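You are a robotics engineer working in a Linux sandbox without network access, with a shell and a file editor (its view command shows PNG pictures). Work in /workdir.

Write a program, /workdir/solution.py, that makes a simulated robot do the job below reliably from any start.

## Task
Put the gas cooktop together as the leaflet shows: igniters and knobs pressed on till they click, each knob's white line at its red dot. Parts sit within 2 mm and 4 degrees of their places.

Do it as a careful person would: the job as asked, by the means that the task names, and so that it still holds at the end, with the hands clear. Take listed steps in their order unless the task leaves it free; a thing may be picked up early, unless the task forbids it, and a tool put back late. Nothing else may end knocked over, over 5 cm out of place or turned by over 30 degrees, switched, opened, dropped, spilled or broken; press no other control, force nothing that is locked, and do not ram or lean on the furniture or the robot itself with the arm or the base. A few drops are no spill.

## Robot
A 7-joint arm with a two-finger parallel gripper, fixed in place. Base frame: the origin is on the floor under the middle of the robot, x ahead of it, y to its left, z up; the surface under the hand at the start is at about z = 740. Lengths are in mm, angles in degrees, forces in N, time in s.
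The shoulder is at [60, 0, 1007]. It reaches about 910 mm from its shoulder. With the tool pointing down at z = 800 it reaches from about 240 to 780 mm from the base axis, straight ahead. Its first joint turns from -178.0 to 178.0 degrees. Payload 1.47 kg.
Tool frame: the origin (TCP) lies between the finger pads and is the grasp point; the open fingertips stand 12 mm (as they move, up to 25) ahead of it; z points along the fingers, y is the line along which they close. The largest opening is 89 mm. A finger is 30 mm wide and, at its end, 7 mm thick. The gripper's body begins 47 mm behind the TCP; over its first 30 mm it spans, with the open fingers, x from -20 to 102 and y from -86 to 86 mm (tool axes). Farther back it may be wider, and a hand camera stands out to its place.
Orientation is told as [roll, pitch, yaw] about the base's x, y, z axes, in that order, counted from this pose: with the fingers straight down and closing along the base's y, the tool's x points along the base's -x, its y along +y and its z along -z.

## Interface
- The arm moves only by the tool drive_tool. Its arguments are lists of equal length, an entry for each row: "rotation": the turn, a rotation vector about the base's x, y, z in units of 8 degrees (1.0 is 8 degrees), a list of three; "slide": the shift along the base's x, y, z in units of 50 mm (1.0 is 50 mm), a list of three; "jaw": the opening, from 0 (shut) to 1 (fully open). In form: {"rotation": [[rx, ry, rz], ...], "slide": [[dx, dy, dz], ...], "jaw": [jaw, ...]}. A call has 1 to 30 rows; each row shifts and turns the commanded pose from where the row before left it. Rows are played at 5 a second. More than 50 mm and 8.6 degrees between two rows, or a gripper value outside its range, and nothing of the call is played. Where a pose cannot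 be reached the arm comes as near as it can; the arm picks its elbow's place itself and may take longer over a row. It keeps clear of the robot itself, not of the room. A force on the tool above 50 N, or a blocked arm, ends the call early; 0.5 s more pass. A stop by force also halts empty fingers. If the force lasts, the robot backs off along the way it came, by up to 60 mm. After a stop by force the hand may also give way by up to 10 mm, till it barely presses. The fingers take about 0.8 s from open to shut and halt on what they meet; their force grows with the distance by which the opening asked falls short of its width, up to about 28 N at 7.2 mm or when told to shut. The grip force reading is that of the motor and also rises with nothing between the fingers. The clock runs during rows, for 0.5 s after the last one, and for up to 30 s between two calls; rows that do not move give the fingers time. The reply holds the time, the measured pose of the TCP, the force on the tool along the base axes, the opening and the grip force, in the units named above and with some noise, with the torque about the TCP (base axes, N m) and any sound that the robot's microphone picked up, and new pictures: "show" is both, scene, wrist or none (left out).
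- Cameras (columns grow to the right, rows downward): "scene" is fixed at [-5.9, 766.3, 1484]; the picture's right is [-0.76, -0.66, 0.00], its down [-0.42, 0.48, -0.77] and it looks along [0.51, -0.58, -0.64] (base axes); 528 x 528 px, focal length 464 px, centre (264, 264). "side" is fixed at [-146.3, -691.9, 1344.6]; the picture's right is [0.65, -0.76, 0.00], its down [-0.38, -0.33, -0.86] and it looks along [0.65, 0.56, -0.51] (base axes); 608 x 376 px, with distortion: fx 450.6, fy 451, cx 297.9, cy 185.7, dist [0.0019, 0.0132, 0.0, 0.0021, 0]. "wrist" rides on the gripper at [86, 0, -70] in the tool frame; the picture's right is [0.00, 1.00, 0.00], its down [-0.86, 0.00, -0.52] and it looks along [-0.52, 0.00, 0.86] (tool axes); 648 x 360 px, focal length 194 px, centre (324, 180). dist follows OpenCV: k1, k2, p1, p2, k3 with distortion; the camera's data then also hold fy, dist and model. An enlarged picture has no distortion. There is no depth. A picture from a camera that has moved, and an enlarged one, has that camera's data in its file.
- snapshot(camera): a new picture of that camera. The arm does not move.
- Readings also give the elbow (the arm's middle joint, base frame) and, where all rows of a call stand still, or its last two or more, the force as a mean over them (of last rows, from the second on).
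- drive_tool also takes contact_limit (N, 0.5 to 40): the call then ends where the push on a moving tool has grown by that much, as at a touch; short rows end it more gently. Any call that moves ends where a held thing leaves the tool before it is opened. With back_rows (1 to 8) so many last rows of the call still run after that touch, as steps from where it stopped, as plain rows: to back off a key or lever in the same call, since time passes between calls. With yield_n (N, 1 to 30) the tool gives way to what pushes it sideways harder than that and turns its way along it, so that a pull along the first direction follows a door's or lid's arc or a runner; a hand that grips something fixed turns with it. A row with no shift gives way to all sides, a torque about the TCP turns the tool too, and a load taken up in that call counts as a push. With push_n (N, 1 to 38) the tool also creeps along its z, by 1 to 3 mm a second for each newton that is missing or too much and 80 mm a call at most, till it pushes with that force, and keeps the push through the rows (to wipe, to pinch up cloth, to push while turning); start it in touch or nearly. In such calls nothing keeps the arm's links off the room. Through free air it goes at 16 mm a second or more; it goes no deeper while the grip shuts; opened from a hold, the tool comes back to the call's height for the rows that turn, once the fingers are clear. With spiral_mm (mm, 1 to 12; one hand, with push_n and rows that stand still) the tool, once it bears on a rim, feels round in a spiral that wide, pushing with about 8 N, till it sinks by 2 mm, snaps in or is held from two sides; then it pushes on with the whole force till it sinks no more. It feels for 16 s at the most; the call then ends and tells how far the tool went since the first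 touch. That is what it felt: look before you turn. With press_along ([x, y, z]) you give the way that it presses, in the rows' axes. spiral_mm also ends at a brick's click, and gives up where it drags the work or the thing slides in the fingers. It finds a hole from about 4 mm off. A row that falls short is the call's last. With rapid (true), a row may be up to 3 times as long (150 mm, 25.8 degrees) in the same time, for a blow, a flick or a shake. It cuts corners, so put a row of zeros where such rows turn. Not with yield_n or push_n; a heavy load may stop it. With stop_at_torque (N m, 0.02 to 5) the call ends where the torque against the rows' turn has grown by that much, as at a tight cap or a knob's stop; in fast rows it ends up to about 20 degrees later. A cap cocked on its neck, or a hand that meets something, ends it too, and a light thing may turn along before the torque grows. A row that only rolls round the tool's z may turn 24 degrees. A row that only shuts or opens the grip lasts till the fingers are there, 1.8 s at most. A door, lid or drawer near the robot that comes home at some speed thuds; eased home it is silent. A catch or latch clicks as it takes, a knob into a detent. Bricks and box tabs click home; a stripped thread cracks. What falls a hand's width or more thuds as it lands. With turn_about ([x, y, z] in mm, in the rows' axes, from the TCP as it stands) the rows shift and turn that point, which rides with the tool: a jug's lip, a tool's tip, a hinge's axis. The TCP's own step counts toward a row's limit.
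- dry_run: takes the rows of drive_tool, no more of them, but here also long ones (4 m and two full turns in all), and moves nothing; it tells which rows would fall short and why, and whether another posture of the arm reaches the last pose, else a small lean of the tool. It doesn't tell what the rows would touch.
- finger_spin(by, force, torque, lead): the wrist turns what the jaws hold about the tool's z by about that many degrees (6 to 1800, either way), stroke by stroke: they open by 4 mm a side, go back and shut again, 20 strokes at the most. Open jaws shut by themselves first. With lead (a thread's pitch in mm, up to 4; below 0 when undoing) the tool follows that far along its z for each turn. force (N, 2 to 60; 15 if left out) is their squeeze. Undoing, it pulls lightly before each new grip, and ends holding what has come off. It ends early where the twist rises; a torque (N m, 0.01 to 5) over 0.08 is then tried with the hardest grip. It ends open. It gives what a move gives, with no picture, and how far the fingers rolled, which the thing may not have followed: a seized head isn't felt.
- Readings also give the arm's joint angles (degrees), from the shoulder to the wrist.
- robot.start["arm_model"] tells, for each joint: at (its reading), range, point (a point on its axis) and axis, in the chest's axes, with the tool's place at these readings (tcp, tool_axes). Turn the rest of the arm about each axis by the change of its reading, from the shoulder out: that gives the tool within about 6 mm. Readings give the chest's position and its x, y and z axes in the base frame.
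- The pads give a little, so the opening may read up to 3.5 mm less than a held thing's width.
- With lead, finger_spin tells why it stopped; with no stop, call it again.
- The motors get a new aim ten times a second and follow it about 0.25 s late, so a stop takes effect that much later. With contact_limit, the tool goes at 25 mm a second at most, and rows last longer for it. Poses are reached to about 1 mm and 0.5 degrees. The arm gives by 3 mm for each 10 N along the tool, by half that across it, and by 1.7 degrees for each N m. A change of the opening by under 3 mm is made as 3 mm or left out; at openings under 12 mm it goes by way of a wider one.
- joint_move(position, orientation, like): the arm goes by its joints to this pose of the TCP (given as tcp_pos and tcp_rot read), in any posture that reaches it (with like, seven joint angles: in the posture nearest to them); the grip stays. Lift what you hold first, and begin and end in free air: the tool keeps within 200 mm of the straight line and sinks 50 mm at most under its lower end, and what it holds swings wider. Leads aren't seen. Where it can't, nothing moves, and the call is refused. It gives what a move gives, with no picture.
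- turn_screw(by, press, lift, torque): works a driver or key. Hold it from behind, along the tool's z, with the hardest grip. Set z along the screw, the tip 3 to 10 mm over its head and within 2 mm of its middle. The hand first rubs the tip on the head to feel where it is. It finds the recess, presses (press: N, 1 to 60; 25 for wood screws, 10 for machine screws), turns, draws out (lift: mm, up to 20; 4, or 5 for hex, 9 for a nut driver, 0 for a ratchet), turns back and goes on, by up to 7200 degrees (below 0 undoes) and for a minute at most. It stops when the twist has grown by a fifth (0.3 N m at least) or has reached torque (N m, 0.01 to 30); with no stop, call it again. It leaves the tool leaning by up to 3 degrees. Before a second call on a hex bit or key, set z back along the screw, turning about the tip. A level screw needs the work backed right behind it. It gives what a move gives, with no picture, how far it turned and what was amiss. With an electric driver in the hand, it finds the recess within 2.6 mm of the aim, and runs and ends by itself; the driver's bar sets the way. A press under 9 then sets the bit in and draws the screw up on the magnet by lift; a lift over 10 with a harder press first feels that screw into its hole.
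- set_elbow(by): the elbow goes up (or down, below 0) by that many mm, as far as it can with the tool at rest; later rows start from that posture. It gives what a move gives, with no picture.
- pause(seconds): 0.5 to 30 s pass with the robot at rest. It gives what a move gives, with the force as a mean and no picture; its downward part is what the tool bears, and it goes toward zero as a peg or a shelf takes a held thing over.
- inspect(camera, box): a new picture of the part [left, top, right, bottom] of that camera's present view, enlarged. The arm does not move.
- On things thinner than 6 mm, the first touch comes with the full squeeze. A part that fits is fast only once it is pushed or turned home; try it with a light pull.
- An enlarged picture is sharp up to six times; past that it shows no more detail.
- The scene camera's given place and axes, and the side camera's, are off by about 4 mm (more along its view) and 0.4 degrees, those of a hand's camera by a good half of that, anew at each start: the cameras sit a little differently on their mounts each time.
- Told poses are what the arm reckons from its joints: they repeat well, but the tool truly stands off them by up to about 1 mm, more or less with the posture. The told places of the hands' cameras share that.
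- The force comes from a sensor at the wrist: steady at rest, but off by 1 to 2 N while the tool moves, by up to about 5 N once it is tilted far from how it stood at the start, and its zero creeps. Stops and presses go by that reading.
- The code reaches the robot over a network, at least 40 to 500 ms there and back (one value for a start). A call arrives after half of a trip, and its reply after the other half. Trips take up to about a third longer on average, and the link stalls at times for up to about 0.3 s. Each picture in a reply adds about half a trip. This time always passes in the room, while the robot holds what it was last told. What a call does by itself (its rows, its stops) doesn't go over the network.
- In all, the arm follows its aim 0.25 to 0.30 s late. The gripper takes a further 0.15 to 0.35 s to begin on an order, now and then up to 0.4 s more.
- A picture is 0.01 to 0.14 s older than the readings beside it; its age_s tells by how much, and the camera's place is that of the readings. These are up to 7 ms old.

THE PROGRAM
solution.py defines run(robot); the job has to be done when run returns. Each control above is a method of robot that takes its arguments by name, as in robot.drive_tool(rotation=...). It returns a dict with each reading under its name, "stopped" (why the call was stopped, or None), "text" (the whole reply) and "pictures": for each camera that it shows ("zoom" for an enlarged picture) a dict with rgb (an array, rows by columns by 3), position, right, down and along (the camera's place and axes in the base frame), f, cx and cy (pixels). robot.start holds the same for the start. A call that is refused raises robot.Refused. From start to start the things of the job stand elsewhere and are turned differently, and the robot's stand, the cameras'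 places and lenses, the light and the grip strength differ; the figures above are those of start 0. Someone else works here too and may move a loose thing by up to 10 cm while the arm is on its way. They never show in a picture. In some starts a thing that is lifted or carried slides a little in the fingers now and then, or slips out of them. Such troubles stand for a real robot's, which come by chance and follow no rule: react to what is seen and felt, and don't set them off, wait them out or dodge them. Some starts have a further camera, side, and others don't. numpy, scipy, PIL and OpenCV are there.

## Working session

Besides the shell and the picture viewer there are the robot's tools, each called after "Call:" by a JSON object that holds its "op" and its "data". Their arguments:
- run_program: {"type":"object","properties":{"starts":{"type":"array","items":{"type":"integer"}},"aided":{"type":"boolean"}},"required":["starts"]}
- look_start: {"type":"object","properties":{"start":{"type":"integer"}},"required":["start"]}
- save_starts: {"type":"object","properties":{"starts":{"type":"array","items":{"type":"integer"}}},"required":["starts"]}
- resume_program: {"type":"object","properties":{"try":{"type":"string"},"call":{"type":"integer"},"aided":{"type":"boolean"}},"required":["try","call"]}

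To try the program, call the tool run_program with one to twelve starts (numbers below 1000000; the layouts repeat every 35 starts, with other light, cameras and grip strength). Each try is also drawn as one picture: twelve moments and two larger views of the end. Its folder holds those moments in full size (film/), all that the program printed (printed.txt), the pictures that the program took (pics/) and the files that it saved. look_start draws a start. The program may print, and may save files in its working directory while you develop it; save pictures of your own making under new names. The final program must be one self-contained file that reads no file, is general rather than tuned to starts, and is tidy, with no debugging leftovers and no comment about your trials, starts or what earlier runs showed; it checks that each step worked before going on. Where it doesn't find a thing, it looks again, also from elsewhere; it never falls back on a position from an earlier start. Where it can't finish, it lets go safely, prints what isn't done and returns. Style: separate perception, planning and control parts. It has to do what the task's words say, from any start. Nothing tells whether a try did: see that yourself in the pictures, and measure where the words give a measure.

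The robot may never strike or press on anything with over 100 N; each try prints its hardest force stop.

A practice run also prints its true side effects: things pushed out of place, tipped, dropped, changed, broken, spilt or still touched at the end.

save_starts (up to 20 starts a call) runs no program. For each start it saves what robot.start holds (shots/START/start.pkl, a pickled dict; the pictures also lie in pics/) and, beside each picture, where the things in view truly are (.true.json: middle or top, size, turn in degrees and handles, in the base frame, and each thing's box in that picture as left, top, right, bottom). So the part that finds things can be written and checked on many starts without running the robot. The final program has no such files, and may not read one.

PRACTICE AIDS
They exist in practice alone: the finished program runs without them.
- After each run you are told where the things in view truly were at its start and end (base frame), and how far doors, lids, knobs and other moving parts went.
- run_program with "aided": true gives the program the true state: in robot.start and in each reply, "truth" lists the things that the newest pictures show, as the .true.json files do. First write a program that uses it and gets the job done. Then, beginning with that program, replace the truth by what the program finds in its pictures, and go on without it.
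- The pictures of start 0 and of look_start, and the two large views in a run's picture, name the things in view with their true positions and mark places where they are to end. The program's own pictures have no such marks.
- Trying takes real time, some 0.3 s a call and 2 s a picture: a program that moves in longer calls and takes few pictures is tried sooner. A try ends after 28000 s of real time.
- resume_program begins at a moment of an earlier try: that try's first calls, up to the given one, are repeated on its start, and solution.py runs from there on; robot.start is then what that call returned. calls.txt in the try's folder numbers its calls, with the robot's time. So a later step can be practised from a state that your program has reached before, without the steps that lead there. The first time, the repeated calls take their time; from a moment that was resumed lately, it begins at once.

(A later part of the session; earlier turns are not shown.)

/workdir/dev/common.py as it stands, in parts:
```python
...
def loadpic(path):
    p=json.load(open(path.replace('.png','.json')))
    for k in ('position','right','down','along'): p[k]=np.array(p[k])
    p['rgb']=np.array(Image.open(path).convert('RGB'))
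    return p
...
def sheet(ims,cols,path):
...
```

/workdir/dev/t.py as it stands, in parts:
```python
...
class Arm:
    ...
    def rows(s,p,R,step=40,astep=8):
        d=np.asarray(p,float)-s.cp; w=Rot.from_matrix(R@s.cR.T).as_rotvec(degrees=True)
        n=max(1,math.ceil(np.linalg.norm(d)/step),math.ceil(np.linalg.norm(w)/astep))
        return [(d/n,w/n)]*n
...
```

View /workdir/pics/a.png

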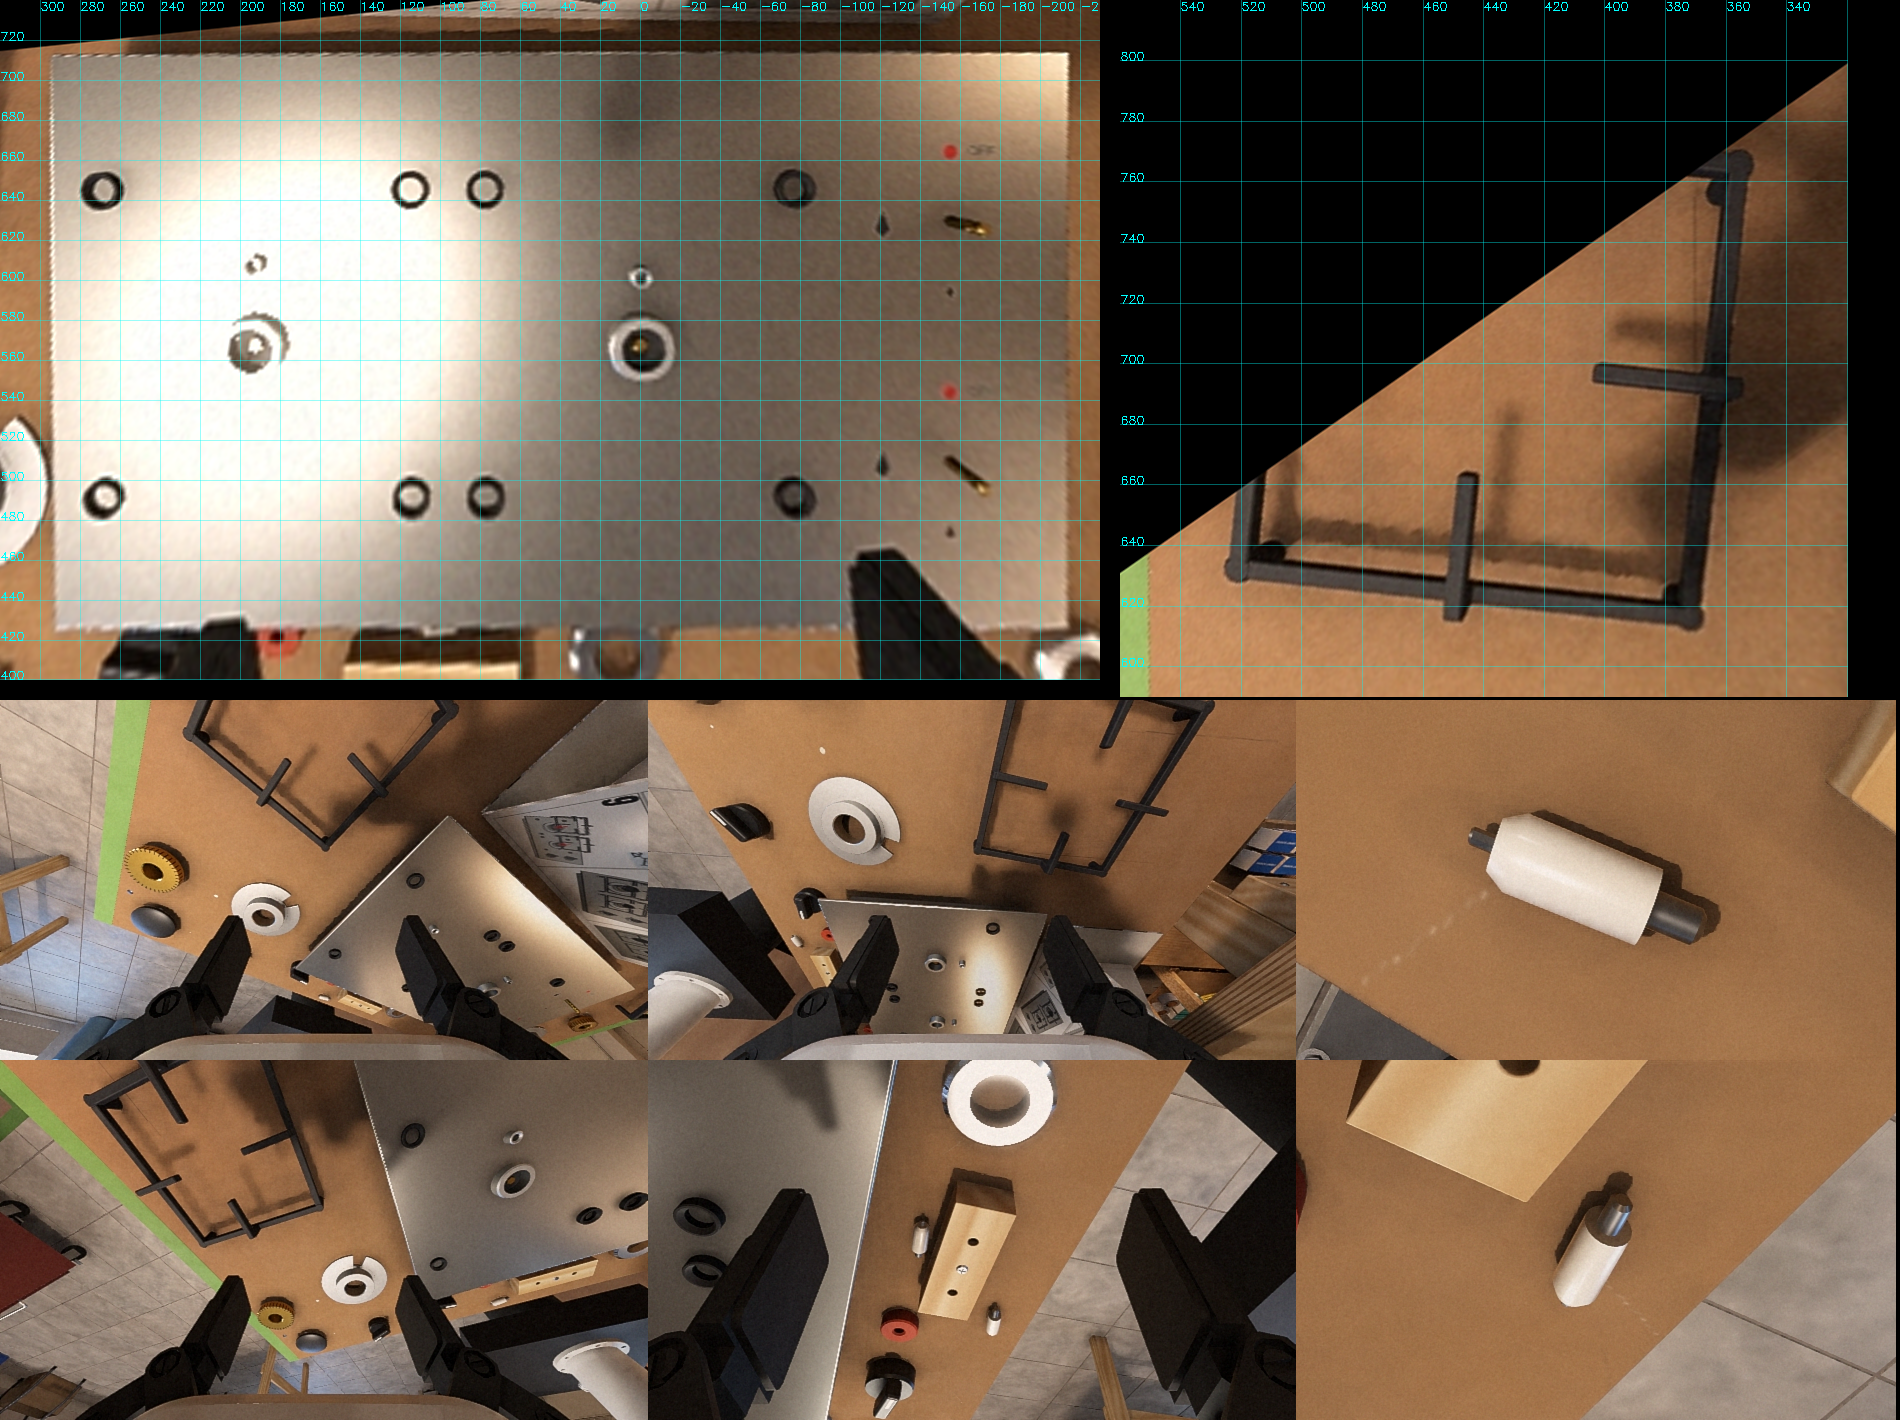

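```bash
mkdir -p /workdir/src; cd /workdir/src; cat > 10_geometry.py <<'EOF'
import itertools
import math
from dataclasses import dataclass

import cv2
import numpy as np
from scipy import ndimage
from scipy.spatial.transform import Rotation


# ----------------------------------------------------------------------------
# Geometry (mm and degrees; a pose is a 4 x 4 matrix)
# ----------------------------------------------------------------------------

UP = np.array([0.0, 0.0, 1.0])
FINGERS_DOWN = np.diag([-1.0, 1.0, -1.0])


def unit(v):
    return v / (np.linalg.norm(v, axis=-1, keepdims=True) + 1e-12)


def wrap(angle, period=360.0):
    return (angle + period / 2) % period - period / 2


def heading(v):
    return math.degrees(math.atan2(v[1], v[0]))


def towards(angle):
    return np.array([math.cos(math.radians(angle)), math.sin(math.radians(angle)), 0.0])


def turn(rotation_vector):
    return cv2.Rodrigues(np.radians(np.asarray(rotation_vector, float)))[0]


def turn_between(start, end):
    """The rotation vector that takes one orientation to another."""
    return Rotation.from_matrix(end @ start.T).as_rotvec(degrees=True)


def pose(position, rotation=np.eye(3)):
    matrix = np.eye(4)
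    matrix[:3, :3], matrix[:3, 3] = rotation, position
    return matrix


def upright(position, yaw=0.0):
    return pose(position, turn(yaw * UP))


def shifted(frame, offset):
    return pose(frame[:3, 3] + offset, frame[:3, :3])


def inverse(frame):
    return pose(-frame[:3, :3].T @ frame[:3, 3], frame[:3, :3].T)


def apply(frame, points):
    return np.asarray(points, float) @ frame[:3, :3].T + frame[:3, 3]


def yaw_of(frame):
    return heading(frame[:3, 0])


def lean_of(frame):
    return math.degrees(math.acos(np.clip(frame[2, 2], -1, 1)))


def hand_down(camera_side, lean=0.0):
    """Fingers down, the camera towards a heading; a positive lean raises the camera."""
    return turn((camera_side + 180) * UP) @ turn([0, lean, 0]) @ FINGERS_DOWN


EOF
cat > 20_solids.py <<'EOF'
# ----------------------------------------------------------------------------
# Solids: they tell what lies inside them and which edges an eye would see
# ----------------------------------------------------------------------------

def line_edge(start, end, step):
    start, end = np.asarray(start, float), np.asarray(end, float)
    count = max(2, round(np.linalg.norm(end - start) / step))
    points = start + np.outer((np.arange(count) + 0.5) / count, end - start)
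    return points, np.tile(unit(end - start), (count, 1))


def circle_edge(radius, height, step):
    count = max(12, round(2 * math.pi * radius / step))
    angle = (np.arange(count) + 0.5) * 2 * math.pi / count
    cos, sin = np.cos(angle), np.sin(angle)
    return np.c_[radius * cos, radius * sin, np.full(count, height)], np.c_[-sin, cos, 0 * cos]


def joined(edges):
    return tuple(np.concatenate(column) for column in zip(*edges))


class Turned:
    """A solid of revolution about z, given by the (radius, height) corners of its section."""

    CELL = 0.1

    def __init__(self, section, at=(0, 0, 0), gap=0.0, smooth=()):
        self.section = np.array(section, float)
        self.at, self.gap, self.smooth = np.array(at, float), gap, smooth
        self.low = self.section[:, 1].min() - 1
        cells = np.round((self.section - [0, self.low]) / self.CELL).astype(np.int32)
        mask = np.zeros(cells.max(0)[::-1] + 10, np.uint8)
        cv2.fillPoly(mask, [cells], 1)
        self.mask = cv2.erode(mask, np.ones((3, 3), np.uint8)) > 0

    def _in_gap(self, points):
        return np.abs(np.degrees(np.arctan2(points[..., 1], points[..., 0]))) < self.gap / 2

    def contains(self, points):
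        points = points - self.at
        row = np.clip((points[..., 2] - self.low) / self.CELL + 0.5, 0, self.mask.shape[0] - 1)
        column = np.minimum(np.hypot(points[..., 0], points[..., 1]) / self.CELL + 0.5, self.mask.shape[1] - 1)
        inside = self.mask[row.astype(int), column.astype(int)]
        return inside & ~self._in_gap(points) if self.gap else inside

    def edges(self, eye, step):
        eye = eye - self.at
        found = [circle_edge(r, z, step) for i, (r, z) in enumerate(self.section) if r > 0 and i not in self.smooth]
        for (r0, z0), (r1, z1) in zip(self.section, np.roll(self.section, -1, 0)):
            if r0 == r1 > 0 and z1 - z0 > 2 and np.hypot(*eye[:2]) > r0:
                spread = math.degrees(math.acos(r0 / np.hypot(*eye[:2])))
                for side in (-1, 1):
                    rim = r0 * towards(heading(eye) + side * spread)
                    found.append(line_edge(rim + z0 * UP, rim + z1 * UP, step))
        points, tangents = joined(found)
        if self.gap:
            keep = ~self._in_gap(points)
            top = self.section[self.section[:, 1].argmax()]
            rim = max(self.section.tolist())
            cuts = [line_edge(top[0] * way + top[1] * UP, rim[0] * way + rim[1] * UP, step / 2)
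                    for way in (towards(-self.gap / 2), towards(self.gap / 2))]
            points, tangents = joined([(points[keep], tangents[keep])] + cuts)
        return points + self.at, tangents


class Box:
    """A box between two corners; of a rounded one only the outline shows."""

    def __init__(self, low, high, rounding=0.0, frame=np.eye(4)):
        self.middle, self.half = np.add(low, high) / 2, np.abs(np.subtract(high, low)) / 2
        self.rounding, self.frame, self.back = rounding, frame, inverse(frame)

    def distance(self, points):
        over = np.abs(apply(self.back, points) - self.middle) - self.half + self.rounding
        return np.linalg.norm(np.maximum(over, 0), axis=-1) + np.minimum(over.max(-1), 0) - self.rounding

    def contains(self, points):
        return self.distance(points) < -0.1

    def edges(self, eye, step):
        eye = apply(self.back, eye) - self.middle
        core, found = self.half - self.rounding, []
        for axis, signs in itertools.product(range(3), itertools.product((-1, 1), repeat=2)):
            side = np.insert(np.array(signs, float), axis, 0)
            along = np.eye(3)[axis]
            start, end = side * core - along * core, side * core + along * core
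            if self.rounding:
                normal = unit(np.cross(along, eye - side * core))
                normal *= np.sign(normal @ side)
                if (normal * side).min() < 0 or core[axis] < 1:
                    continue
                start, end = start + self.rounding * normal, end + self.rounding * normal
            found.append(line_edge(start, end, step))
        points, tangents = joined(found or [(np.zeros((0, 3)), np.zeros((0, 3)))])
        return apply(self.frame, points + self.middle), tangents @ self.frame[:3, :3].T


class Mark:
    """A painted polygon or disc: it has edges and no body."""

    def __init__(self, corners=None, at=(0, 0, 0), radius=0.0):
        self.corners, self.at, self.radius = corners, np.array(at, float), radius

    def contains(self, points):
        return np.zeros(points.shape[:-1], bool)

    def edges(self, eye, step):
        if self.corners is None:
            points, tangents = circle_edge(self.radius, 0, step)
        else:
            ends = zip(self.corners, self.corners[1:] + self.corners[:1])
            points, tangents = joined([line_edge(a, b, step / 2) for a, b in ends])
        return points + self.at, tangents


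class Shape:
    """A rigid thing made of solids."""

    MARCH = np.r_[np.arange(0.3, 3, 0.3), np.arange(3, 12, 0.75), np.arange(12, 60, 2)]

    def __init__(self, solids, step=1.0):
        self.solids, self.step = solids, step

    def hides(self, points, eye):
        rays = points[:, None] + self.MARCH[:, None] * unit(eye - points)[:, None]
        hidden = np.zeros(len(points), bool)
        for solid in self.solids:
            hidden |= solid.contains(rays).any(1)
        return hidden

    def edges(self, eye):
        points, tangents = joined([solid.edges(eye, self.step) for solid in self.solids])
        seen = ~self.hides(points, eye)
        return points[seen], tangents[seen]


EOF
cat > 40_view.py <<'EOF'
# ----------------------------------------------------------------------------
# Perception: pictures, and fitting shapes to the edges in them
# ----------------------------------------------------------------------------

def sample(image, pixels):
    """Bilinear values of an image at an array of (column, row) places."""
    flat = np.asarray(pixels, np.float32).reshape(-1, 2)
    width = 1024
    padded = np.zeros((max(1, -(-len(flat) // width)) * width, 2), np.float32)
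    padded[:len(flat)] = flat
    values = cv2.remap(image, padded.reshape(-1, width, 2), None, cv2.INTER_LINEAR)
    return values.reshape(len(padded), -1)[:len(flat)].reshape(np.shape(pixels)[:-1] + image.shape[2:])


class View:
    """A picture with its camera. `mount` is the camera's true pose in its told frame."""

    EDGE_HALF = 0.015

    def __init__(self, picture, mount=np.eye(4), masked=None):
        axes = np.array([picture["right"], picture["down"], picture["along"]], float).T
        self.told = pose(picture["position"], Rotation.from_matrix(axes).as_matrix())
        self.focal = float(picture["f"])
        self.centre = np.array([picture["cx"], picture["cy"]], float) - 0.5
        self.rgb = np.asarray(picture["rgb"], np.float32) / 255
        self.size = np.array(self.rgb.shape[1::-1])
        self.masked = np.zeros(self.rgb.shape[:2], np.float32) if masked is None else masked
        soft = cv2.GaussianBlur(np.sqrt(self.rgb + 0.02), (0, 0), 0.7)
        self.slopes = [cv2.Scharr(soft, cv2.CV_32F, 1, 0) / 32, cv2.Scharr(soft, cv2.CV_32F, 0, 1) / 32]
        self.remount(mount)

    def remount(self, mount):
        self.frame = self.told @ mount
        self.back = inverse(self.frame)
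        self.eye = self.frame[:3, 3]

    def project(self, points):
        local = apply(self.back, points)
        return self.centre + self.focal * local[..., :2] / np.maximum(local[..., 2:], 1e-3)

    def pixel_size(self, points):
        return np.abs(apply(self.back, points)[..., 2]) / self.focal

    def on_plane(self, pixels, height):
        rays = np.concatenate([(pixels - self.centre) / self.focal, np.ones(np.shape(pixels)[:-1] + (1,))], -1)
        rays = rays @ self.frame[:3, :3].T
        return self.eye + rays * ((height - self.eye[2]) / rays[..., 2:])

    def shows(self, pixels):
        inside = ((pixels > 2) & (pixels < self.size - 3)).all(-1)
        return inside & (sample(self.masked, np.clip(pixels, -9, 9999)) == 0)

    def colours(self, points):
        """The colours at those of the points that the picture shows."""
        pixels = self.project(points)
        return sample(self.rgb, pixels[self.shows(pixels)])

    def edge_strength(self, pixels, normals):
        """How much the picture changes across, rather than along, an edge."""
        gx, gy = (sample(slope, pixels) for slope in self.slopes)
        nx, ny = normals[..., :1], normals[..., 1:]
        across = np.linalg.norm(gx * nx + gy * ny, axis=-1)
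        along = np.linalg.norm(gy * nx - gx * ny, axis=-1)
        return np.maximum(across - along, 0)

    def edge_score(self, pixels, normals):
        strength = self.edge_strength(pixels, normals)
        return strength ** 2 / (strength ** 2 + self.EDGE_HALF ** 2)

    def outline(self, shape, frame, in_front=()):
        """A shape's visible edge points (own frame), with their pixels and normals in the picture."""
        points, tangents = shape.edges(apply(inverse(frame), self.eye))
        world = apply(frame, points)
        pixels = self.project(world)
        along = self.project(apply(frame, points + 0.1 * tangents)) - pixels
        seen = self.shows(pixels)
        for other, other_frame in in_front:
            back = inverse(other_frame)
            seen &= ~other.hides(apply(back, world), apply(back, self.eye))
        return points[seen], pixels[seen], unit(along[seen] @ [[0, 1], [-1, 0]])

    def nearest_edges(self, pixels, normals, reach):
        """For each pixel, the offset along its normal to the likeliest edge, and that edge's weight."""
        offsets = np.arange(-math.ceil(reach) - 1, math.ceil(reach) + 1.01, 0.5)
        strength = self.edge_strength(pixels[:, None] + offsets[:, None] * normals[:, None], normals[:, None])
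        strength = ndimage.gaussian_filter1d(strength, 0.8, axis=1)
        before, here, after = strength[:, :-2], strength[:, 1:-1], strength[:, 2:]
        weight = here ** 2 / (here ** 2 + self.EDGE_HALF ** 2) * ((here >= before) & (here > after))
        best = (weight * np.exp(-(offsets[1:-1] / reach) ** 2)).argmax(1)
        pick = np.arange(len(pixels)), best
        bend = before[pick] - 2 * here[pick] + after[pick]
        fine = np.clip(0.25 * (before[pick] - after[pick]) / np.minimum(bend, -1e-9), -0.25, 0.25)
        return offsets[1:-1][best] + fine, weight[pick]


def moved(frame, change, pivot=(0, 0, 0)):
    """A frame after a shift and a turn (six numbers, base axes) about a point of its own."""
    rotation = turn(change[3:]) @ frame[:3, :3]
    return pose(apply(frame, pivot) + change[:3] - rotation @ np.asarray(pivot, float), rotation)


def robust_step(rows, misses, weights, scale, prior):
    """Reweighted least squares for rows @ step = misses; `prior` holds each unknown near zero."""
    step = np.zeros(rows.shape[1])
    for _ in range(4):
        weight = weights / (1 + ((misses - rows @ step) / scale) ** 2)
        step = np.linalg.solve(rows.T @ (rows * weight[:, None]) + np.diag(prior), rows.T @ (weight * misses))
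    return step


EOF
cd ../dev; cat > load.py <<'EOF'
import glob,sys,types
def load(upto='99'):
    src=''.join(open(f).read() for f in sorted(glob.glob('/workdir/src/*.py')) if f.split('/')[-1][:2]<=upto)
    open('/workdir/dev/_sol.py','w').write(src)
    import importlib
    if '_sol' in sys.modules: return importlib.reload(sys.modules['_sol'])
    return importlib.import_module('_sol')
EOF
cat > g3.py <<'EOF'
from common import *
from load import load; S=load(); globals().update({k:v for k,v in vars(S).items() if not k.startswith('__')})
np.set_printoptions(precision=2,suppress=True,linewidth=150)
D=pickle.load(open('../runs/006_start0/geo.pkl','rb'))
V=[View(d[1]) for d in D]
for v in V[:10]:
    g=v.rgb.max(2)<0.16; g[:200]=0; g=ndimage.binary_dilation(ndimage.binary_opening(g,iterations=5),iterations=6); g[325:]=1; v.masked=g.astype('f4')
cup=Shape([Turned([(6.5,0),(9.5,0),(9.5,5),(6.5,5)])])
dot=Shape([Mark(radius=3.5)],0.7)
feats=[(cup,[570+a,42+b+c,780]) for b in(150,-40) for a in(-76,76) for c in(-76,76)]+[(dot,[570+a+35,42-195,780]) for a in(-60,60)]
F=[np.array(p,float) for s,p in feats]
mount=np.eye(4); z=780
for reach in (5,4,3,2,1.5,1.2,1.2,1.2):
    A=[];b=[];w=[];ids=[]
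    for vi,v in enumerate(V[:10]):
        v.remount(mount)
        for k,(s,_) in enumerate(feats):
            fr=pose(F[k]); pts,px,n=v.outline(s,fr)
            if len(pts)<8 or v.pixel_size(F[k])>2: continue
            off,wt=v.nearest_edges(px,n,reach); W=apply(fr,pts)
            J=np.zeros((len(pts),6+2*len(feats)+1))
            for j in range(6):
                e=np.zeros(6); e[j]=0.01; v.remount(mount@moved(np.eye(4),e)); J[:,j]=((v.project(W)-px)*n).sum(1)/0.01
            v.remount(mount)
            for j in range(3):
                J[:,6+2*k+j if j<2 else -1]=((v.project(W+0.01*np.eye(3)[j])-px)*n).sum(1)/0.01
            A.append(J);b.append(off);w.append(wt);ids.append(np.full(len(off),vi))
    A,b,w,ids=map(np.concatenate,(A,b,w,ids))
    pr=np.full(A.shape[1],0.01); pr[-1]=1e6
    st=robust_step(A,b,w,reach/3,pr)
    mount=mount@moved(np.eye(4),st[:6])
    for k in range(len(F)): F[k]+=[st[6+2*k],st[7+2*k],st[-1]]
    print(reach,np.median(np.abs(b-A@st)),mount[:3,3],turn_between(np.eye(3),mount[:3,:3]))
print(np.array(F)-[570,42,780])
pickle.dump(mount,open('mount0.pkl','wb'))
EOF
python3 g3.py
```

```text
5 0.6013176693958536 [ 1.34  0.02 -0.72] [ 0.01 -0.36  0.44]
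4 0.4926867117345852 [ 1.68  0.04 -0.81] [ 0.02 -0.44  0.52]
3 0.47075709010098227 [ 1.7   0.02 -0.85] [ 0.01 -0.44  0.53]
2 0.46229140712849126 [ 1.68  0.01 -0.88] [ 0.01 -0.43  0.51]
1.5 0.4544039904817658 [ 1.65  0.02 -0.91] [ 0.01 -0.42  0.5 ]
1.2 0.451488980041293 [ 1.62  0.04 -0.93] [ 0.01 -0.41  0.48]
1.2 0.4506883653752689 [ 1.6   0.05 -0.93] [ 0.01 -0.41  0.47]
1.2 0.4494912884738341 [ 1.59  0.05 -0.94] [ 0.01 -0.4   0.47]
[[ -76.1    73.11    0.  ]
 [ -75.42  226.97    0.  ]
 [  76.83   71.87    0.  ]
 [  77.96  225.67    0.  ]
 [ -77.67 -116.93    0.  ]
 [ -76.49   36.27    0.  ]
 [  75.31 -117.95    0.  ]
 [  76.51   34.91    0.  ]
 [ -28.33 -196.28    0.  ]
 [  92.71 -198.47    0.  ]]
```

```bash
cd /workdir/src; cat > 42_fit.py <<'EOF'
SLIDE, SLIDE_TURN, ANYWHERE = (0, 1), (0, 1, 5), (0, 1, 2, 3, 4, 5)


def edge_match(views, shape, frame, in_front=()):
    """The share of a shape's visible edges that the pictures confirm (0 to 1)."""
    scores = []
    for view in views:
        _, pixels, normals = view.outline(shape, frame, in_front)
        scores.append(np.max([view.edge_score(pixels + k * normals, normals) for k in (-0.7, 0, 0.7)], axis=0))
    scores = np.concatenate(scores)
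    return float(scores.sum() / (len(scores) + 5))


def best_shift(views, shape, frame, shifts, in_front=()):
    """The frame moved by that one of the shifts at which its edges show best."""
    total = np.zeros(len(shifts))
    for view in views:
        points, _, normals = view.outline(shape, frame, in_front)
        every = max(1, len(points) // 200)
        pixels = view.project(apply(frame, points[::every]) + shifts[:, None])
        total += (view.edge_score(pixels, normals[::every]) * view.shows(pixels)).sum(1) * every
    return shifted(frame, shifts[total.argmax()])


def grid(reach, step, first=(1, 0, 0), second=(0, 1, 0)):
    ticks = np.arange(-round(reach / step), round(reach / step) + 1) * step
    return (ticks[:, None, None] * np.array(first) + ticks[:, None] * np.array(second)).reshape(-1, 3)


def fit(views, shape, frame, free=SLIDE, reaches=(1.2, 0.8, 0.5, 0.4), in_front=(), axes=np.eye(3), pivot=(0, 0, 0)):
    """Draw a shape onto the nearest edges. `free` numbers the shifts and turns along `axes` that may change."""
    changes = np.kron(np.eye(2), axes.T)[list(free)]
    for reach in reaches:
        rows, misses, weights = [], [], []
        for view in views:
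            points, pixels, normals = view.outline(shape, frame, in_front)
            if len(points) < 6:
                continue
            span = max(1.2, reach / float(np.median(view.pixel_size(apply(frame, points)))))
            offsets, weight = view.nearest_edges(pixels, normals, span)
            nudged = [view.project(apply(moved(frame, 0.01 * change, pivot), points)) for change in changes]
            rows.append(np.stack([((n - pixels) * normals).sum(1) * 100 for n in nudged], 1) / span)
            misses.append(offsets / span)
            weights.append(weight)
        if not rows:
            break
        step = robust_step(*map(np.concatenate, (rows, misses, weights)), 0.35, np.full(len(changes), 0.3))
        frame = moved(frame, step @ changes, pivot)
    return frame


EOF
cd ../dev; cat > hdr.py <<'EOF'
from common import *
from load import load; S=load(); globals().update({k:v for k,v in vars(S).items() if not k.startswith('__')})
np.set_printoptions(precision=2,suppress=True,linewidth=170)
def draw(v,items,k=1,crop=None):
    im=cv2.resize((v.rgb*255).astype('u1'),None,fx=k,fy=k,interpolation=cv2.INTER_CUBIC)
    for it in items:
        _,px,_=v.outline(*it)
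        for p in px: 
            x,y=np.round((p+0.5)*k-0.5).astype(int); im[y,x]=(0,255,0)
    if crop is not None:
        c,w=crop; c=(v.project(c)*k).astype(int); im=np.pad(im,((w,w),(w,w),(0,0))); c=np.clip(c,0,np.array(im.shape[1::-1])-2*w)
        im=im[c[1]:c[1]+2*w,c[0]:c[0]+2*w]
    return im
EOF
cat > g4.py <<'EOF'
from hdr import *
D=pickle.load(open('../runs/006_start0/geo.pkl','rb')); mount=pickle.load(open('mount0.pkl','rb'))
V=[View(d[1],mount) for d in D]
def ring(a,b,h): return Shape([Turned([(a,0),(b,0),(b,h),(a,h)])],0.5)
P=upright([570,42,780],-0.45)
jobs=[('socket',[10,11,12],apply(P,[34,-40,0]),ring(2.7,5,8),7,10),
 ('socketL',[13,14,15],apply(P,[40,150,0]),ring(2.7,5,8),7,10),
 ('cup',[22,23,24],apply(P,[-76,36,0]),ring(6.5,9.5,5),12,8),
 ('stem',[19,20,21],apply(P,[60,-195,0]),ring(0,3,20),5,24),
 ('post',[0,1,2,3,4,10,11,12],apply(P,[0,-40,0]),ring(11,16,10),20,14),
 ('sbase',[25,26,27,28],[483,-366,740],Shape([Turned([(16,0),(44,0),(44,1.5),(23,4),(21,4),(21,18),(16,18)])]),47,21),
 ('lbase',[57,58,59,60],[473,380,740],Shape([Turned([(16,0),(50,0),(50,1.5),(27,4),(25,4),(25,18),(16,18)])]),53,21),
 ('scrown',[29,30,31,32],[596,-382,740],Shape([Turned([(11,0),(14,0),(14,7),(24,7),(24,17),(11,17)])]),27,20),
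 ('lcrown',[61,62,63,64],[464,528,740],Shape([Turned([(11,0),(14,0),(14,7),(30,7),(30,17),(11,17)])]),33,20),
 ('scap',[33,34,35,36],[382,-449,740],Shape([Turned([(0,0),(10,0),(10,6),(25,6),(25,10),(0,14)])]),28,17),
 ('lcap',[65,66,67,68],[361,513,740],Shape([Turned([(0,0),(10,0),(10,6),(31,6),(31,10),(0,14)])]),34,17),
 ('collar',[37,38,39,40],[369,-253,740],Shape([Turned([(13,0),(25,0),(25,7),(22.5,9),(13,9)])]),28,12),
 ('seal',[41,42,43,44],[388,-149,740],Shape([Turned([(3.3,0),(12,0),(12,8),(11,9),(4.3,9),(3.3,8)])],0.5),14,12),
 ('knob',[53,54,55,56],[353,377,740],ring(0,19,13),22,17)]
for name,ids,c,sh,R,H in jobs:
    vs=[V[i] for i in ids]; fr=pose(c)
    fr=best_shift(vs,sh,fr,grid(3,0.3)); fr=fit(vs,sh,fr)
    rs=np.arange(1,R,0.1); zs=np.arange(-1,H,0.1); ang=np.arange(90)*2*np.pi/90
    def heat(c,rs,zs):
        out=np.zeros((len(zs),len(rs)))
        for v in vs:
            e=np.c_[np.cos(ang),np.sin(ang),0*ang]; t=np.c_[-np.sin(ang),np.cos(ang),0*ang]
            for i,z in enumerate(zs):
                W=c+z*UP+rs[:,None,None]*e; px=v.project(W); n=unit((v.project(W+0.1*t)-px)@[[0,1],[-1,0]])
                out[i]+=(v.edge_score(px,n)*v.shows(px)).sum(1)
        return out/90/len(vs)
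    h=heat(fr[:3,3],rs,zs); hs=ndimage.gaussian_filter(h,1)
    pk=np.argwhere((hs==ndimage.maximum_filter(hs,(15,7)))&(hs>0.17))
    pk=sorted(pk,key=lambda p:-hs[tuple(p)])[:11]
    print(name,fr[:3,3],apply(inverse(P),fr[:3,3])[:2],' '.join('(%.1f,%.1f):%.2f'%(rs[j],zs[i],hs[i,j]) for i,j in pk))
EOF
python3 g4.py
```

```text
socket [603.53   1.21 780.  ] [ 33.85 -40.52] (2.8,7.3):0.91 (3.9,9.0):0.89 (5.1,1.6):0.44 (1.0,3.3):0.41 (3.7,-0.9):0.38 (1.3,5.7):0.37 (5.1,4.2):0.37 (1.0,2.2):0.36 (6.9,5.0):0.29 (2.3,-0.5):0.28 (1.7,0.4):0.26
socketL [609.43 191.06 780.  ] [ 38.26 149.36] (3.9,9.1):0.86 (2.9,7.1):0.80 (1.0,3.3):0.42 (4.0,-1.0):0.41 (5.2,2.3):0.38 (4.9,1.0):0.38 (6.4,5.2):0.31 (4.7,4.2):0.30 (1.4,0.5):0.29 (1.0,-0.3):0.29 (2.6,-0.8):0.24
cup [492.96  77.84 780.  ] [-77.32  35.24] (5.3,1.9):0.76 (5.9,3.6):0.76 (9.5,5.2):0.72 (5.9,0.9):0.70 (10.0,2.2):0.58 (8.4,6.7):0.58 (8.9,-0.0):0.57 (7.1,2.0):0.49 (1.0,7.9):0.33 (2.1,6.4):0.24 (2.5,4.5):0.23
stem [ 629.73 -153.87  780.  ] [  61.27 -195.4 ] (3.0,21.0):0.64 (2.9,1.0):0.60 (1.0,18.7):0.55 (1.9,22.2):0.54 (3.1,17.0):0.44 (3.0,4.9):0.39 (3.0,7.2):0.35 (3.0,9.6):0.34 (1.0,16.2):0.29 (1.0,5.5):0.25 (1.0,7.8):0.24
post [569.28   1.46 780.  ] [ -0.4  -40.54] (3.1,4.7):0.81 (10.9,10.7):0.80 (4.4,2.7):0.67 (16.0,9.4):0.65 (14.8,10.7):0.61 (14.2,6.5):0.60 (16.2,2.1):0.59 (13.0,7.8):0.55 (12.4,6.9):0.54 (12.7,6.0):0.53 (12.4,13.4):0.52
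sbase [ 483.85 -367.69  740.  ] [ -82.93 -410.35] (17.0,19.0):0.71 (45.8,5.1):0.65 (19.7,14.8):0.54 (20.6,15.6):0.48 (23.7,18.9):0.40 (22.2,18.9):0.40 (18.4,0.8):0.40 (23.2,20.0):0.40 (23.0,20.9):0.40 (22.8,19.5):0.40 (16.8,6.0):0.39
lbase [470.83 379.69 740.  ] [-101.82  336.91] (16.5,18.5):0.78 (50.2,5.7):0.57 (52.2,3.7):0.47 (28.8,19.9):0.44 (12.7,10.5):0.41 (17.7,2.7):0.38 (14.7,4.4):0.38 (18.0,9.7):0.38 (16.2,5.1):0.38 (31.9,7.5):0.38 (32.4,6.3):0.37
scrown [ 596.73 -383.67  740.  ] [  30.07 -425.45] (12.3,18.2):0.66 (12.5,19.4):0.65 (24.5,19.3):0.33 (25.3,18.8):0.33 (24.0,6.8):0.30 (23.4,5.4):0.29 (24.8,8.3):0.29 (26.0,17.3):0.29 (7.6,9.2):0.27 (12.8,0.9):0.26 (22.7,3.3):0.26
lcrown [461.07 527.34 740.  ] [-112.73  484.47] (12.1,18.5):0.66 (12.4,1.3):0.30 (30.4,18.8):0.30 (8.8,10.6):0.29 (9.3,13.5):0.29 (9.7,12.2):0.29 (31.2,18.4):0.29 (8.5,11.8):0.29 (32.2,9.6):0.28 (31.9,18.7):0.28 (7.6,10.1):0.28
scap [ 383.84 -449.27  740.  ] [-182.29 -492.72] (25.2,10.0):0.43 (26.6,8.1):0.34 (24.2,11.4):0.33 (23.8,11.9):0.33 (22.8,13.0):0.29 (27.1,12.7):0.27 (25.1,15.5):0.26 (23.2,3.7):0.21 (23.9,4.7):0.21 (22.8,7.7):0.20 (23.5,-0.7):0.20
lcap [358.36 512.43 740.  ] [-215.33  468.76] (31.1,11.7):0.60 (32.4,-0.6):0.25 (32.2,4.2):0.24 (30.0,4.0):0.19 (29.2,2.5):0.18
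collar [ 369.16 -255.07  740.  ] [-198.5  -298.64] (25.4,8.3):0.57 (13.1,10.8):0.52 (23.8,11.1):0.50 (13.9,10.8):0.47 (12.3,4.8):0.34 (11.4,6.6):0.33 (14.8,1.5):0.33 (24.2,4.1):0.29 (23.7,2.7):0.29 (13.9,4.8):0.29 (9.3,6.3):0.28
seal [ 388.62 -150.42  740.  ] [-179.86 -193.83] (3.5,8.9):0.46 (2.8,9.5):0.43 (12.1,10.1):0.40 (13.1,9.1):0.40 (1.7,5.8):0.28 (1.0,6.9):0.27 (11.2,10.8):0.27 (1.5,6.8):0.27 (1.0,5.4):0.27 (13.7,2.8):0.25 (5.5,10.8):0.25
knob [351.67 375.85 740.  ] [-220.95  332.13] (19.0,13.7):0.60 (18.1,15.6):0.58 (19.1,2.5):0.37 (19.1,-1.0):0.31 (20.7,7.0):0.29 (17.4,-1.0):0.24 (20.7,2.2):0.21 (17.9,6.8):0.21 (5.3,3.4):0.19 (1.6,16.9):0.19 (1.3,10.6):0.19
```

```bash
cd /workdir/dev; cat > g5.py <<'EOF'
from hdr import *
D=pickle.load(open('../runs/006_start0/geo.pkl','rb'))
V=[View(d[1]) for d in D]
for v in V[:10]:
    g=v.rgb.max(2)<0.16; g[:200]=0; g=ndimage.binary_dilation(ndimage.binary_opening(g,iterations=5),iterations=6); g[325:]=1; v.masked=g.astype('f4')
from scipy.optimize import least_squares
def cupf(p): return Shape([Turned([(p[0],0),(p[1],0),(p[1],p[2]),(p[3],p[4]),(p[0],p[5])])],0.7)
cup=cupf([5.9,9.5,4.2,8.4,5.3,2.5])
dot=Shape([Mark(radius=3.5)],0.7)
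post=Shape([Turned([(11,0),(16,0),(16,8.8),(14.8,10),(11,10)])],0.7)
sock=Shape([Turned([(2.75,0),(5,0),(5,7.5),(4.5,8),(4,8),(2.75,6.3)])],0.5)
stem=Shape([Turned([(0,0),(3,0),(3,19),(2,20),(0,20)])],0.5)
feats=[(cup,[570+a,42+b+c,780]) for b in(150,-40) for a in(-76.5,76.5) for c in(-76.5,76.5)]+[(dot,[570+a+33,42-197,780]) for a in(-60,60)]+[(stem,[570+a,42-196,780]) for a in(-60,60)]+[(post,[570,42+b,780]) for b in (150,-40)]+[(sock,[570+a,42+b,780]) for a,b in ((39,150),(33.5,-40))]
F=[np.array(p,float) for s,p in feats]
mount=np.eye(4); N=25
for reach in (2.5,2,1.5,1,1,.7,.5,.5,.5):
    A=[];b=[];w=[];ids=[]
    for vi,v in enumerate(V[:N]):
        v.remount(mount)
        for k,(s,_) in enumerate(feats):
            fr=pose(F[k]); pts,px,n=v.outline(s,fr)
            if len(pts)<8 or np.linalg.norm(v.eye-F[k])>380: continue
            span=max(1.2,reach/v.pixel_size(F[k]))
            off,wt=v.nearest_edges(px,n,span); W=apply(fr,pts)
            J=np.zeros((len(pts),6+2*len(feats)+1))
            for j in range(6):
                e=np.zeros(6); e[j]=0.01; v.remount(mount@moved(np.eye(4),e)); J[:,j]=((v.project(W)-px)*n).sum(1)/0.01
            v.remount(mount)
            for j in range(3):
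                J[:,6+2*k+j if j<2 else -1]=((v.project(W+0.01*np.eye(3)[j])-px)*n).sum(1)/0.01
            A.append(J/span);b.append(off/span);w.append(wt);ids.append(np.full(len(off),vi))
    A,b,w,ids=map(np.concatenate,(A,b,w,ids))
    pr=np.full(A.shape[1],0.01); pr[-1]=1e6
    st=robust_step(A,b,w,.35,pr)
    mount=mount@moved(np.eye(4),st[:6])
    for k in range(len(F)): F[k]+=[st[6+2*k],st[7+2*k],st[-1]]
    print(reach,np.median(np.abs(b-A@st)),mount[:3,3],turn_between(np.eye(3),mount[:3,:3]))
F=np.array(F); c=F[:8].mean(0); yaw=heading(F[[2,3,6,7]].mean(0)-F[[0,1,4,5]].mean(0)); yaw2=heading(F[:4].mean(0)-F[4:8].mean(0))-90
print(c,yaw,yaw2); P=upright(c,yaw2)
print((apply(inverse(P),F)+[0,55,0])[:,:2].tolist().__repr__()[:0]); print((apply(inverse(P),F)+[0,55,0])[:,:2].T)
pickle.dump(mount,open('mount0.pkl','wb'))
ims=[]
for i,k in ((10,15),(11,15),(12,15),(22,0),(23,0),(24,5),(19,11),(20,11),(21,11),(13,12)):
    v=V[i]; v.remount(mount); ims.append(draw(v,[(s,pose(f)) for (s,_),f in zip(feats,F)],3,(F[k]+[0,0,8 if k>8 else 3],190)))
sheet(ims,5,'../pics/a.png')
EOF
python3 g5.py; sed -i 's/,-0.45)/,0)/' g4.py; python3 g4.py | cut -c1-190
```

```text
2.5 0.2273724694722688 [ 0.75 -0.51 -0.2 ] [-0.06 -0.14  0.05]
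2 0.2379544788194516 [ 1.06 -0.72 -0.29] [-0.09 -0.19  0.07]
1.5 0.28935505437262127 [ 1.15 -0.75 -0.32] [-0.09 -0.21  0.07]
1 0.34122307516379313 [ 1.17 -0.75 -0.37] [-0.09 -0.21  0.07]
1 0.3410871790679553 [ 1.17 -0.75 -0.38] [-0.09 -0.22  0.06]
0.7 0.3662240940862792 [ 1.16 -0.74 -0.39] [-0.09 -0.21  0.06]
0.5 0.38779832525681146 [ 1.15 -0.72 -0.41] [-0.09 -0.21  0.06]
0.5 0.3873880514379304 [ 1.14 -0.72 -0.42] [-0.09 -0.21  0.06]
0.5 0.3873620218410087 [ 1.14 -0.72 -0.42] [-0.09 -0.21  0.06]
[569.58  95.91 780.  ] -0.015835940983238192 0.0037231304572600266

[[ -76.61  -76.48   76.51   76.58  -76.42  -76.66   76.51   76.57  -26.01   94.48  -60.4    59.93   -0.35   -0.16   39.88   33.86]
 [  73.56  226.77   73.52  226.47 -116.73   36.49 -116.62   36.53 -195.16 -195.41 -195.1  -195.13  150.13  -39.83  150.2   -39.93]]
socket [603.51   0.91 780.  ] [ 33.51 -41.09] (2.7,6.6):0.89 (4.4,8.3):0.88 (3.9,8.0):0.87 (1.0,2.4):0.44 (5.2,0.8):0.42 (1.0,9.0):0.40 (5.2,3.0):0.35 (1.0,0.4):0.29 (6.7,4.4):0.28 (2.3,-1.0
socketL [609.3 191.3 780. ] [ 39.3 149.3] (4.0,8.4):0.85 (2.8,6.4):0.83 (4.7,7.6):0.81 (1.0,2.4):0.42 (4.3,-1.0):0.36 (5.3,2.2):0.35 (5.1,3.2):0.35 (4.8,-0.1):0.34 (1.0,-0.6):0.28 (6.7,-0.4)
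cup [492.78  77.71 780.  ] [-77.22  35.71] (9.4,4.5):0.75 (5.2,1.0):0.73 (5.9,2.6):0.71 (6.0,-0.2):0.70 (9.8,0.8):0.57 (8.0,5.2):0.57 (10.1,2.3):0.55 (9.1,-0.8):0.55 (7.1,1.0):0.48 (1.0,6.7)
stem [ 629.42 -154.23  780.  ] [  59.42 -196.23] (3.0,20.2):0.68 (1.9,21.2):0.62 (2.9,-0.0):0.60 (1.0,17.7):0.50 (3.0,16.2):0.44 (3.1,17.3):0.42 (2.9,14.8):0.41 (3.0,3.6):0.39 (3.0,11.8):0.3
post [569.23   1.07 780.  ] [ -0.77 -40.93] (3.0,3.7):0.81 (11.0,9.8):0.81 (4.4,1.8):0.67 (16.1,8.6):0.66 (14.9,9.9):0.61 (16.1,1.1):0.60 (14.3,5.6):0.59 (13.1,6.9):0.56 (12.8,5.0):0.54 (12.
sbase [ 481.58 -366.27  740.  ] [ -88.42 -408.27] (16.7,18.0):0.86 (45.1,4.7):0.61 (17.2,13.4):0.49 (23.5,19.1):0.49 (24.4,7.7):0.46 (46.5,0.2):0.46 (18.6,11.6):0.45 (17.4,8.8):0.44 (24.3,11
lbase [470.58 379.44 740.  ] [-99.42 337.44] (16.4,17.7):0.75 (50.3,5.0):0.54 (51.7,4.1):0.49 (52.5,3.0):0.49 (31.2,7.0):0.42 (12.7,9.9):0.42 (28.8,19.2):0.41 (18.1,6.4):0.41 (32.0,4.8):0.40
scrown [ 597.02 -383.88  740.  ] [  27.02 -425.88] (12.2,18.7):0.54 (13.8,18.7):0.38 (24.3,18.0):0.30 (25.2,18.7):0.29 (11.2,8.5):0.27 (11.0,9.7):0.27 (23.9,5.7):0.27 (23.4,3.9):0.27 (26.9,1
lcrown [461.69 526.55 740.  ] [-108.31  484.55] (12.3,17.8):0.71 (32.1,12.4):0.39 (30.7,18.5):0.36 (12.4,0.8):0.36 (8.6,10.8):0.32 (7.7,9.0):0.32 (9.4,12.1):0.30 (6.4,10.8):0.29 (10.4,3.3):0
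scap [ 382.16 -449.64  740.  ] [-187.84 -491.64] (25.2,11.0):0.65 (26.0,9.7):0.46 (23.2,5.0):0.22 (22.6,-0.2):0.19 (23.2,1.1):0.19 (23.3,9.2):0.17
lcap [358.58 512.45 740.  ] [-211.42  470.45] (31.2,11.1):0.75 (32.3,-1.0):0.26 (32.2,3.1):0.25 (29.4,1.9):0.20
collar [ 369.33 -255.14  740.  ] [-200.67 -297.14] (25.2,7.9):0.55 (12.8,9.9):0.53 (24.1,9.9):0.48 (14.3,10.0):0.40 (27.9,4.4):0.37 (22.7,10.5):0.36 (25.0,11.9):0.34 (11.4,5.7):0.32 (14.7,1.
seal [ 388.89 -150.13  740.  ] [-181.11 -192.13] (2.7,7.5):0.43 (4.3,8.4):0.33 (12.1,8.0):0.31 (1.4,6.1):0.30 (13.9,8.0):0.30 (13.0,8.9):0.28 (1.3,4.3):0.27 (2.7,10.6):0.26 (11.1,9.5):0.26 (
knob [351.52 376.15 740.  ] [-218.48  334.15] (18.1,15.0):0.70 (19.1,12.7):0.69 (19.1,1.8):0.45 (20.7,5.9):0.30 (21.2,4.2):0.27 (1.0,-1.0):0.25 (20.4,-0.7):0.21 (21.0,0.2):0.20 (1.0,8.4):0.2
```

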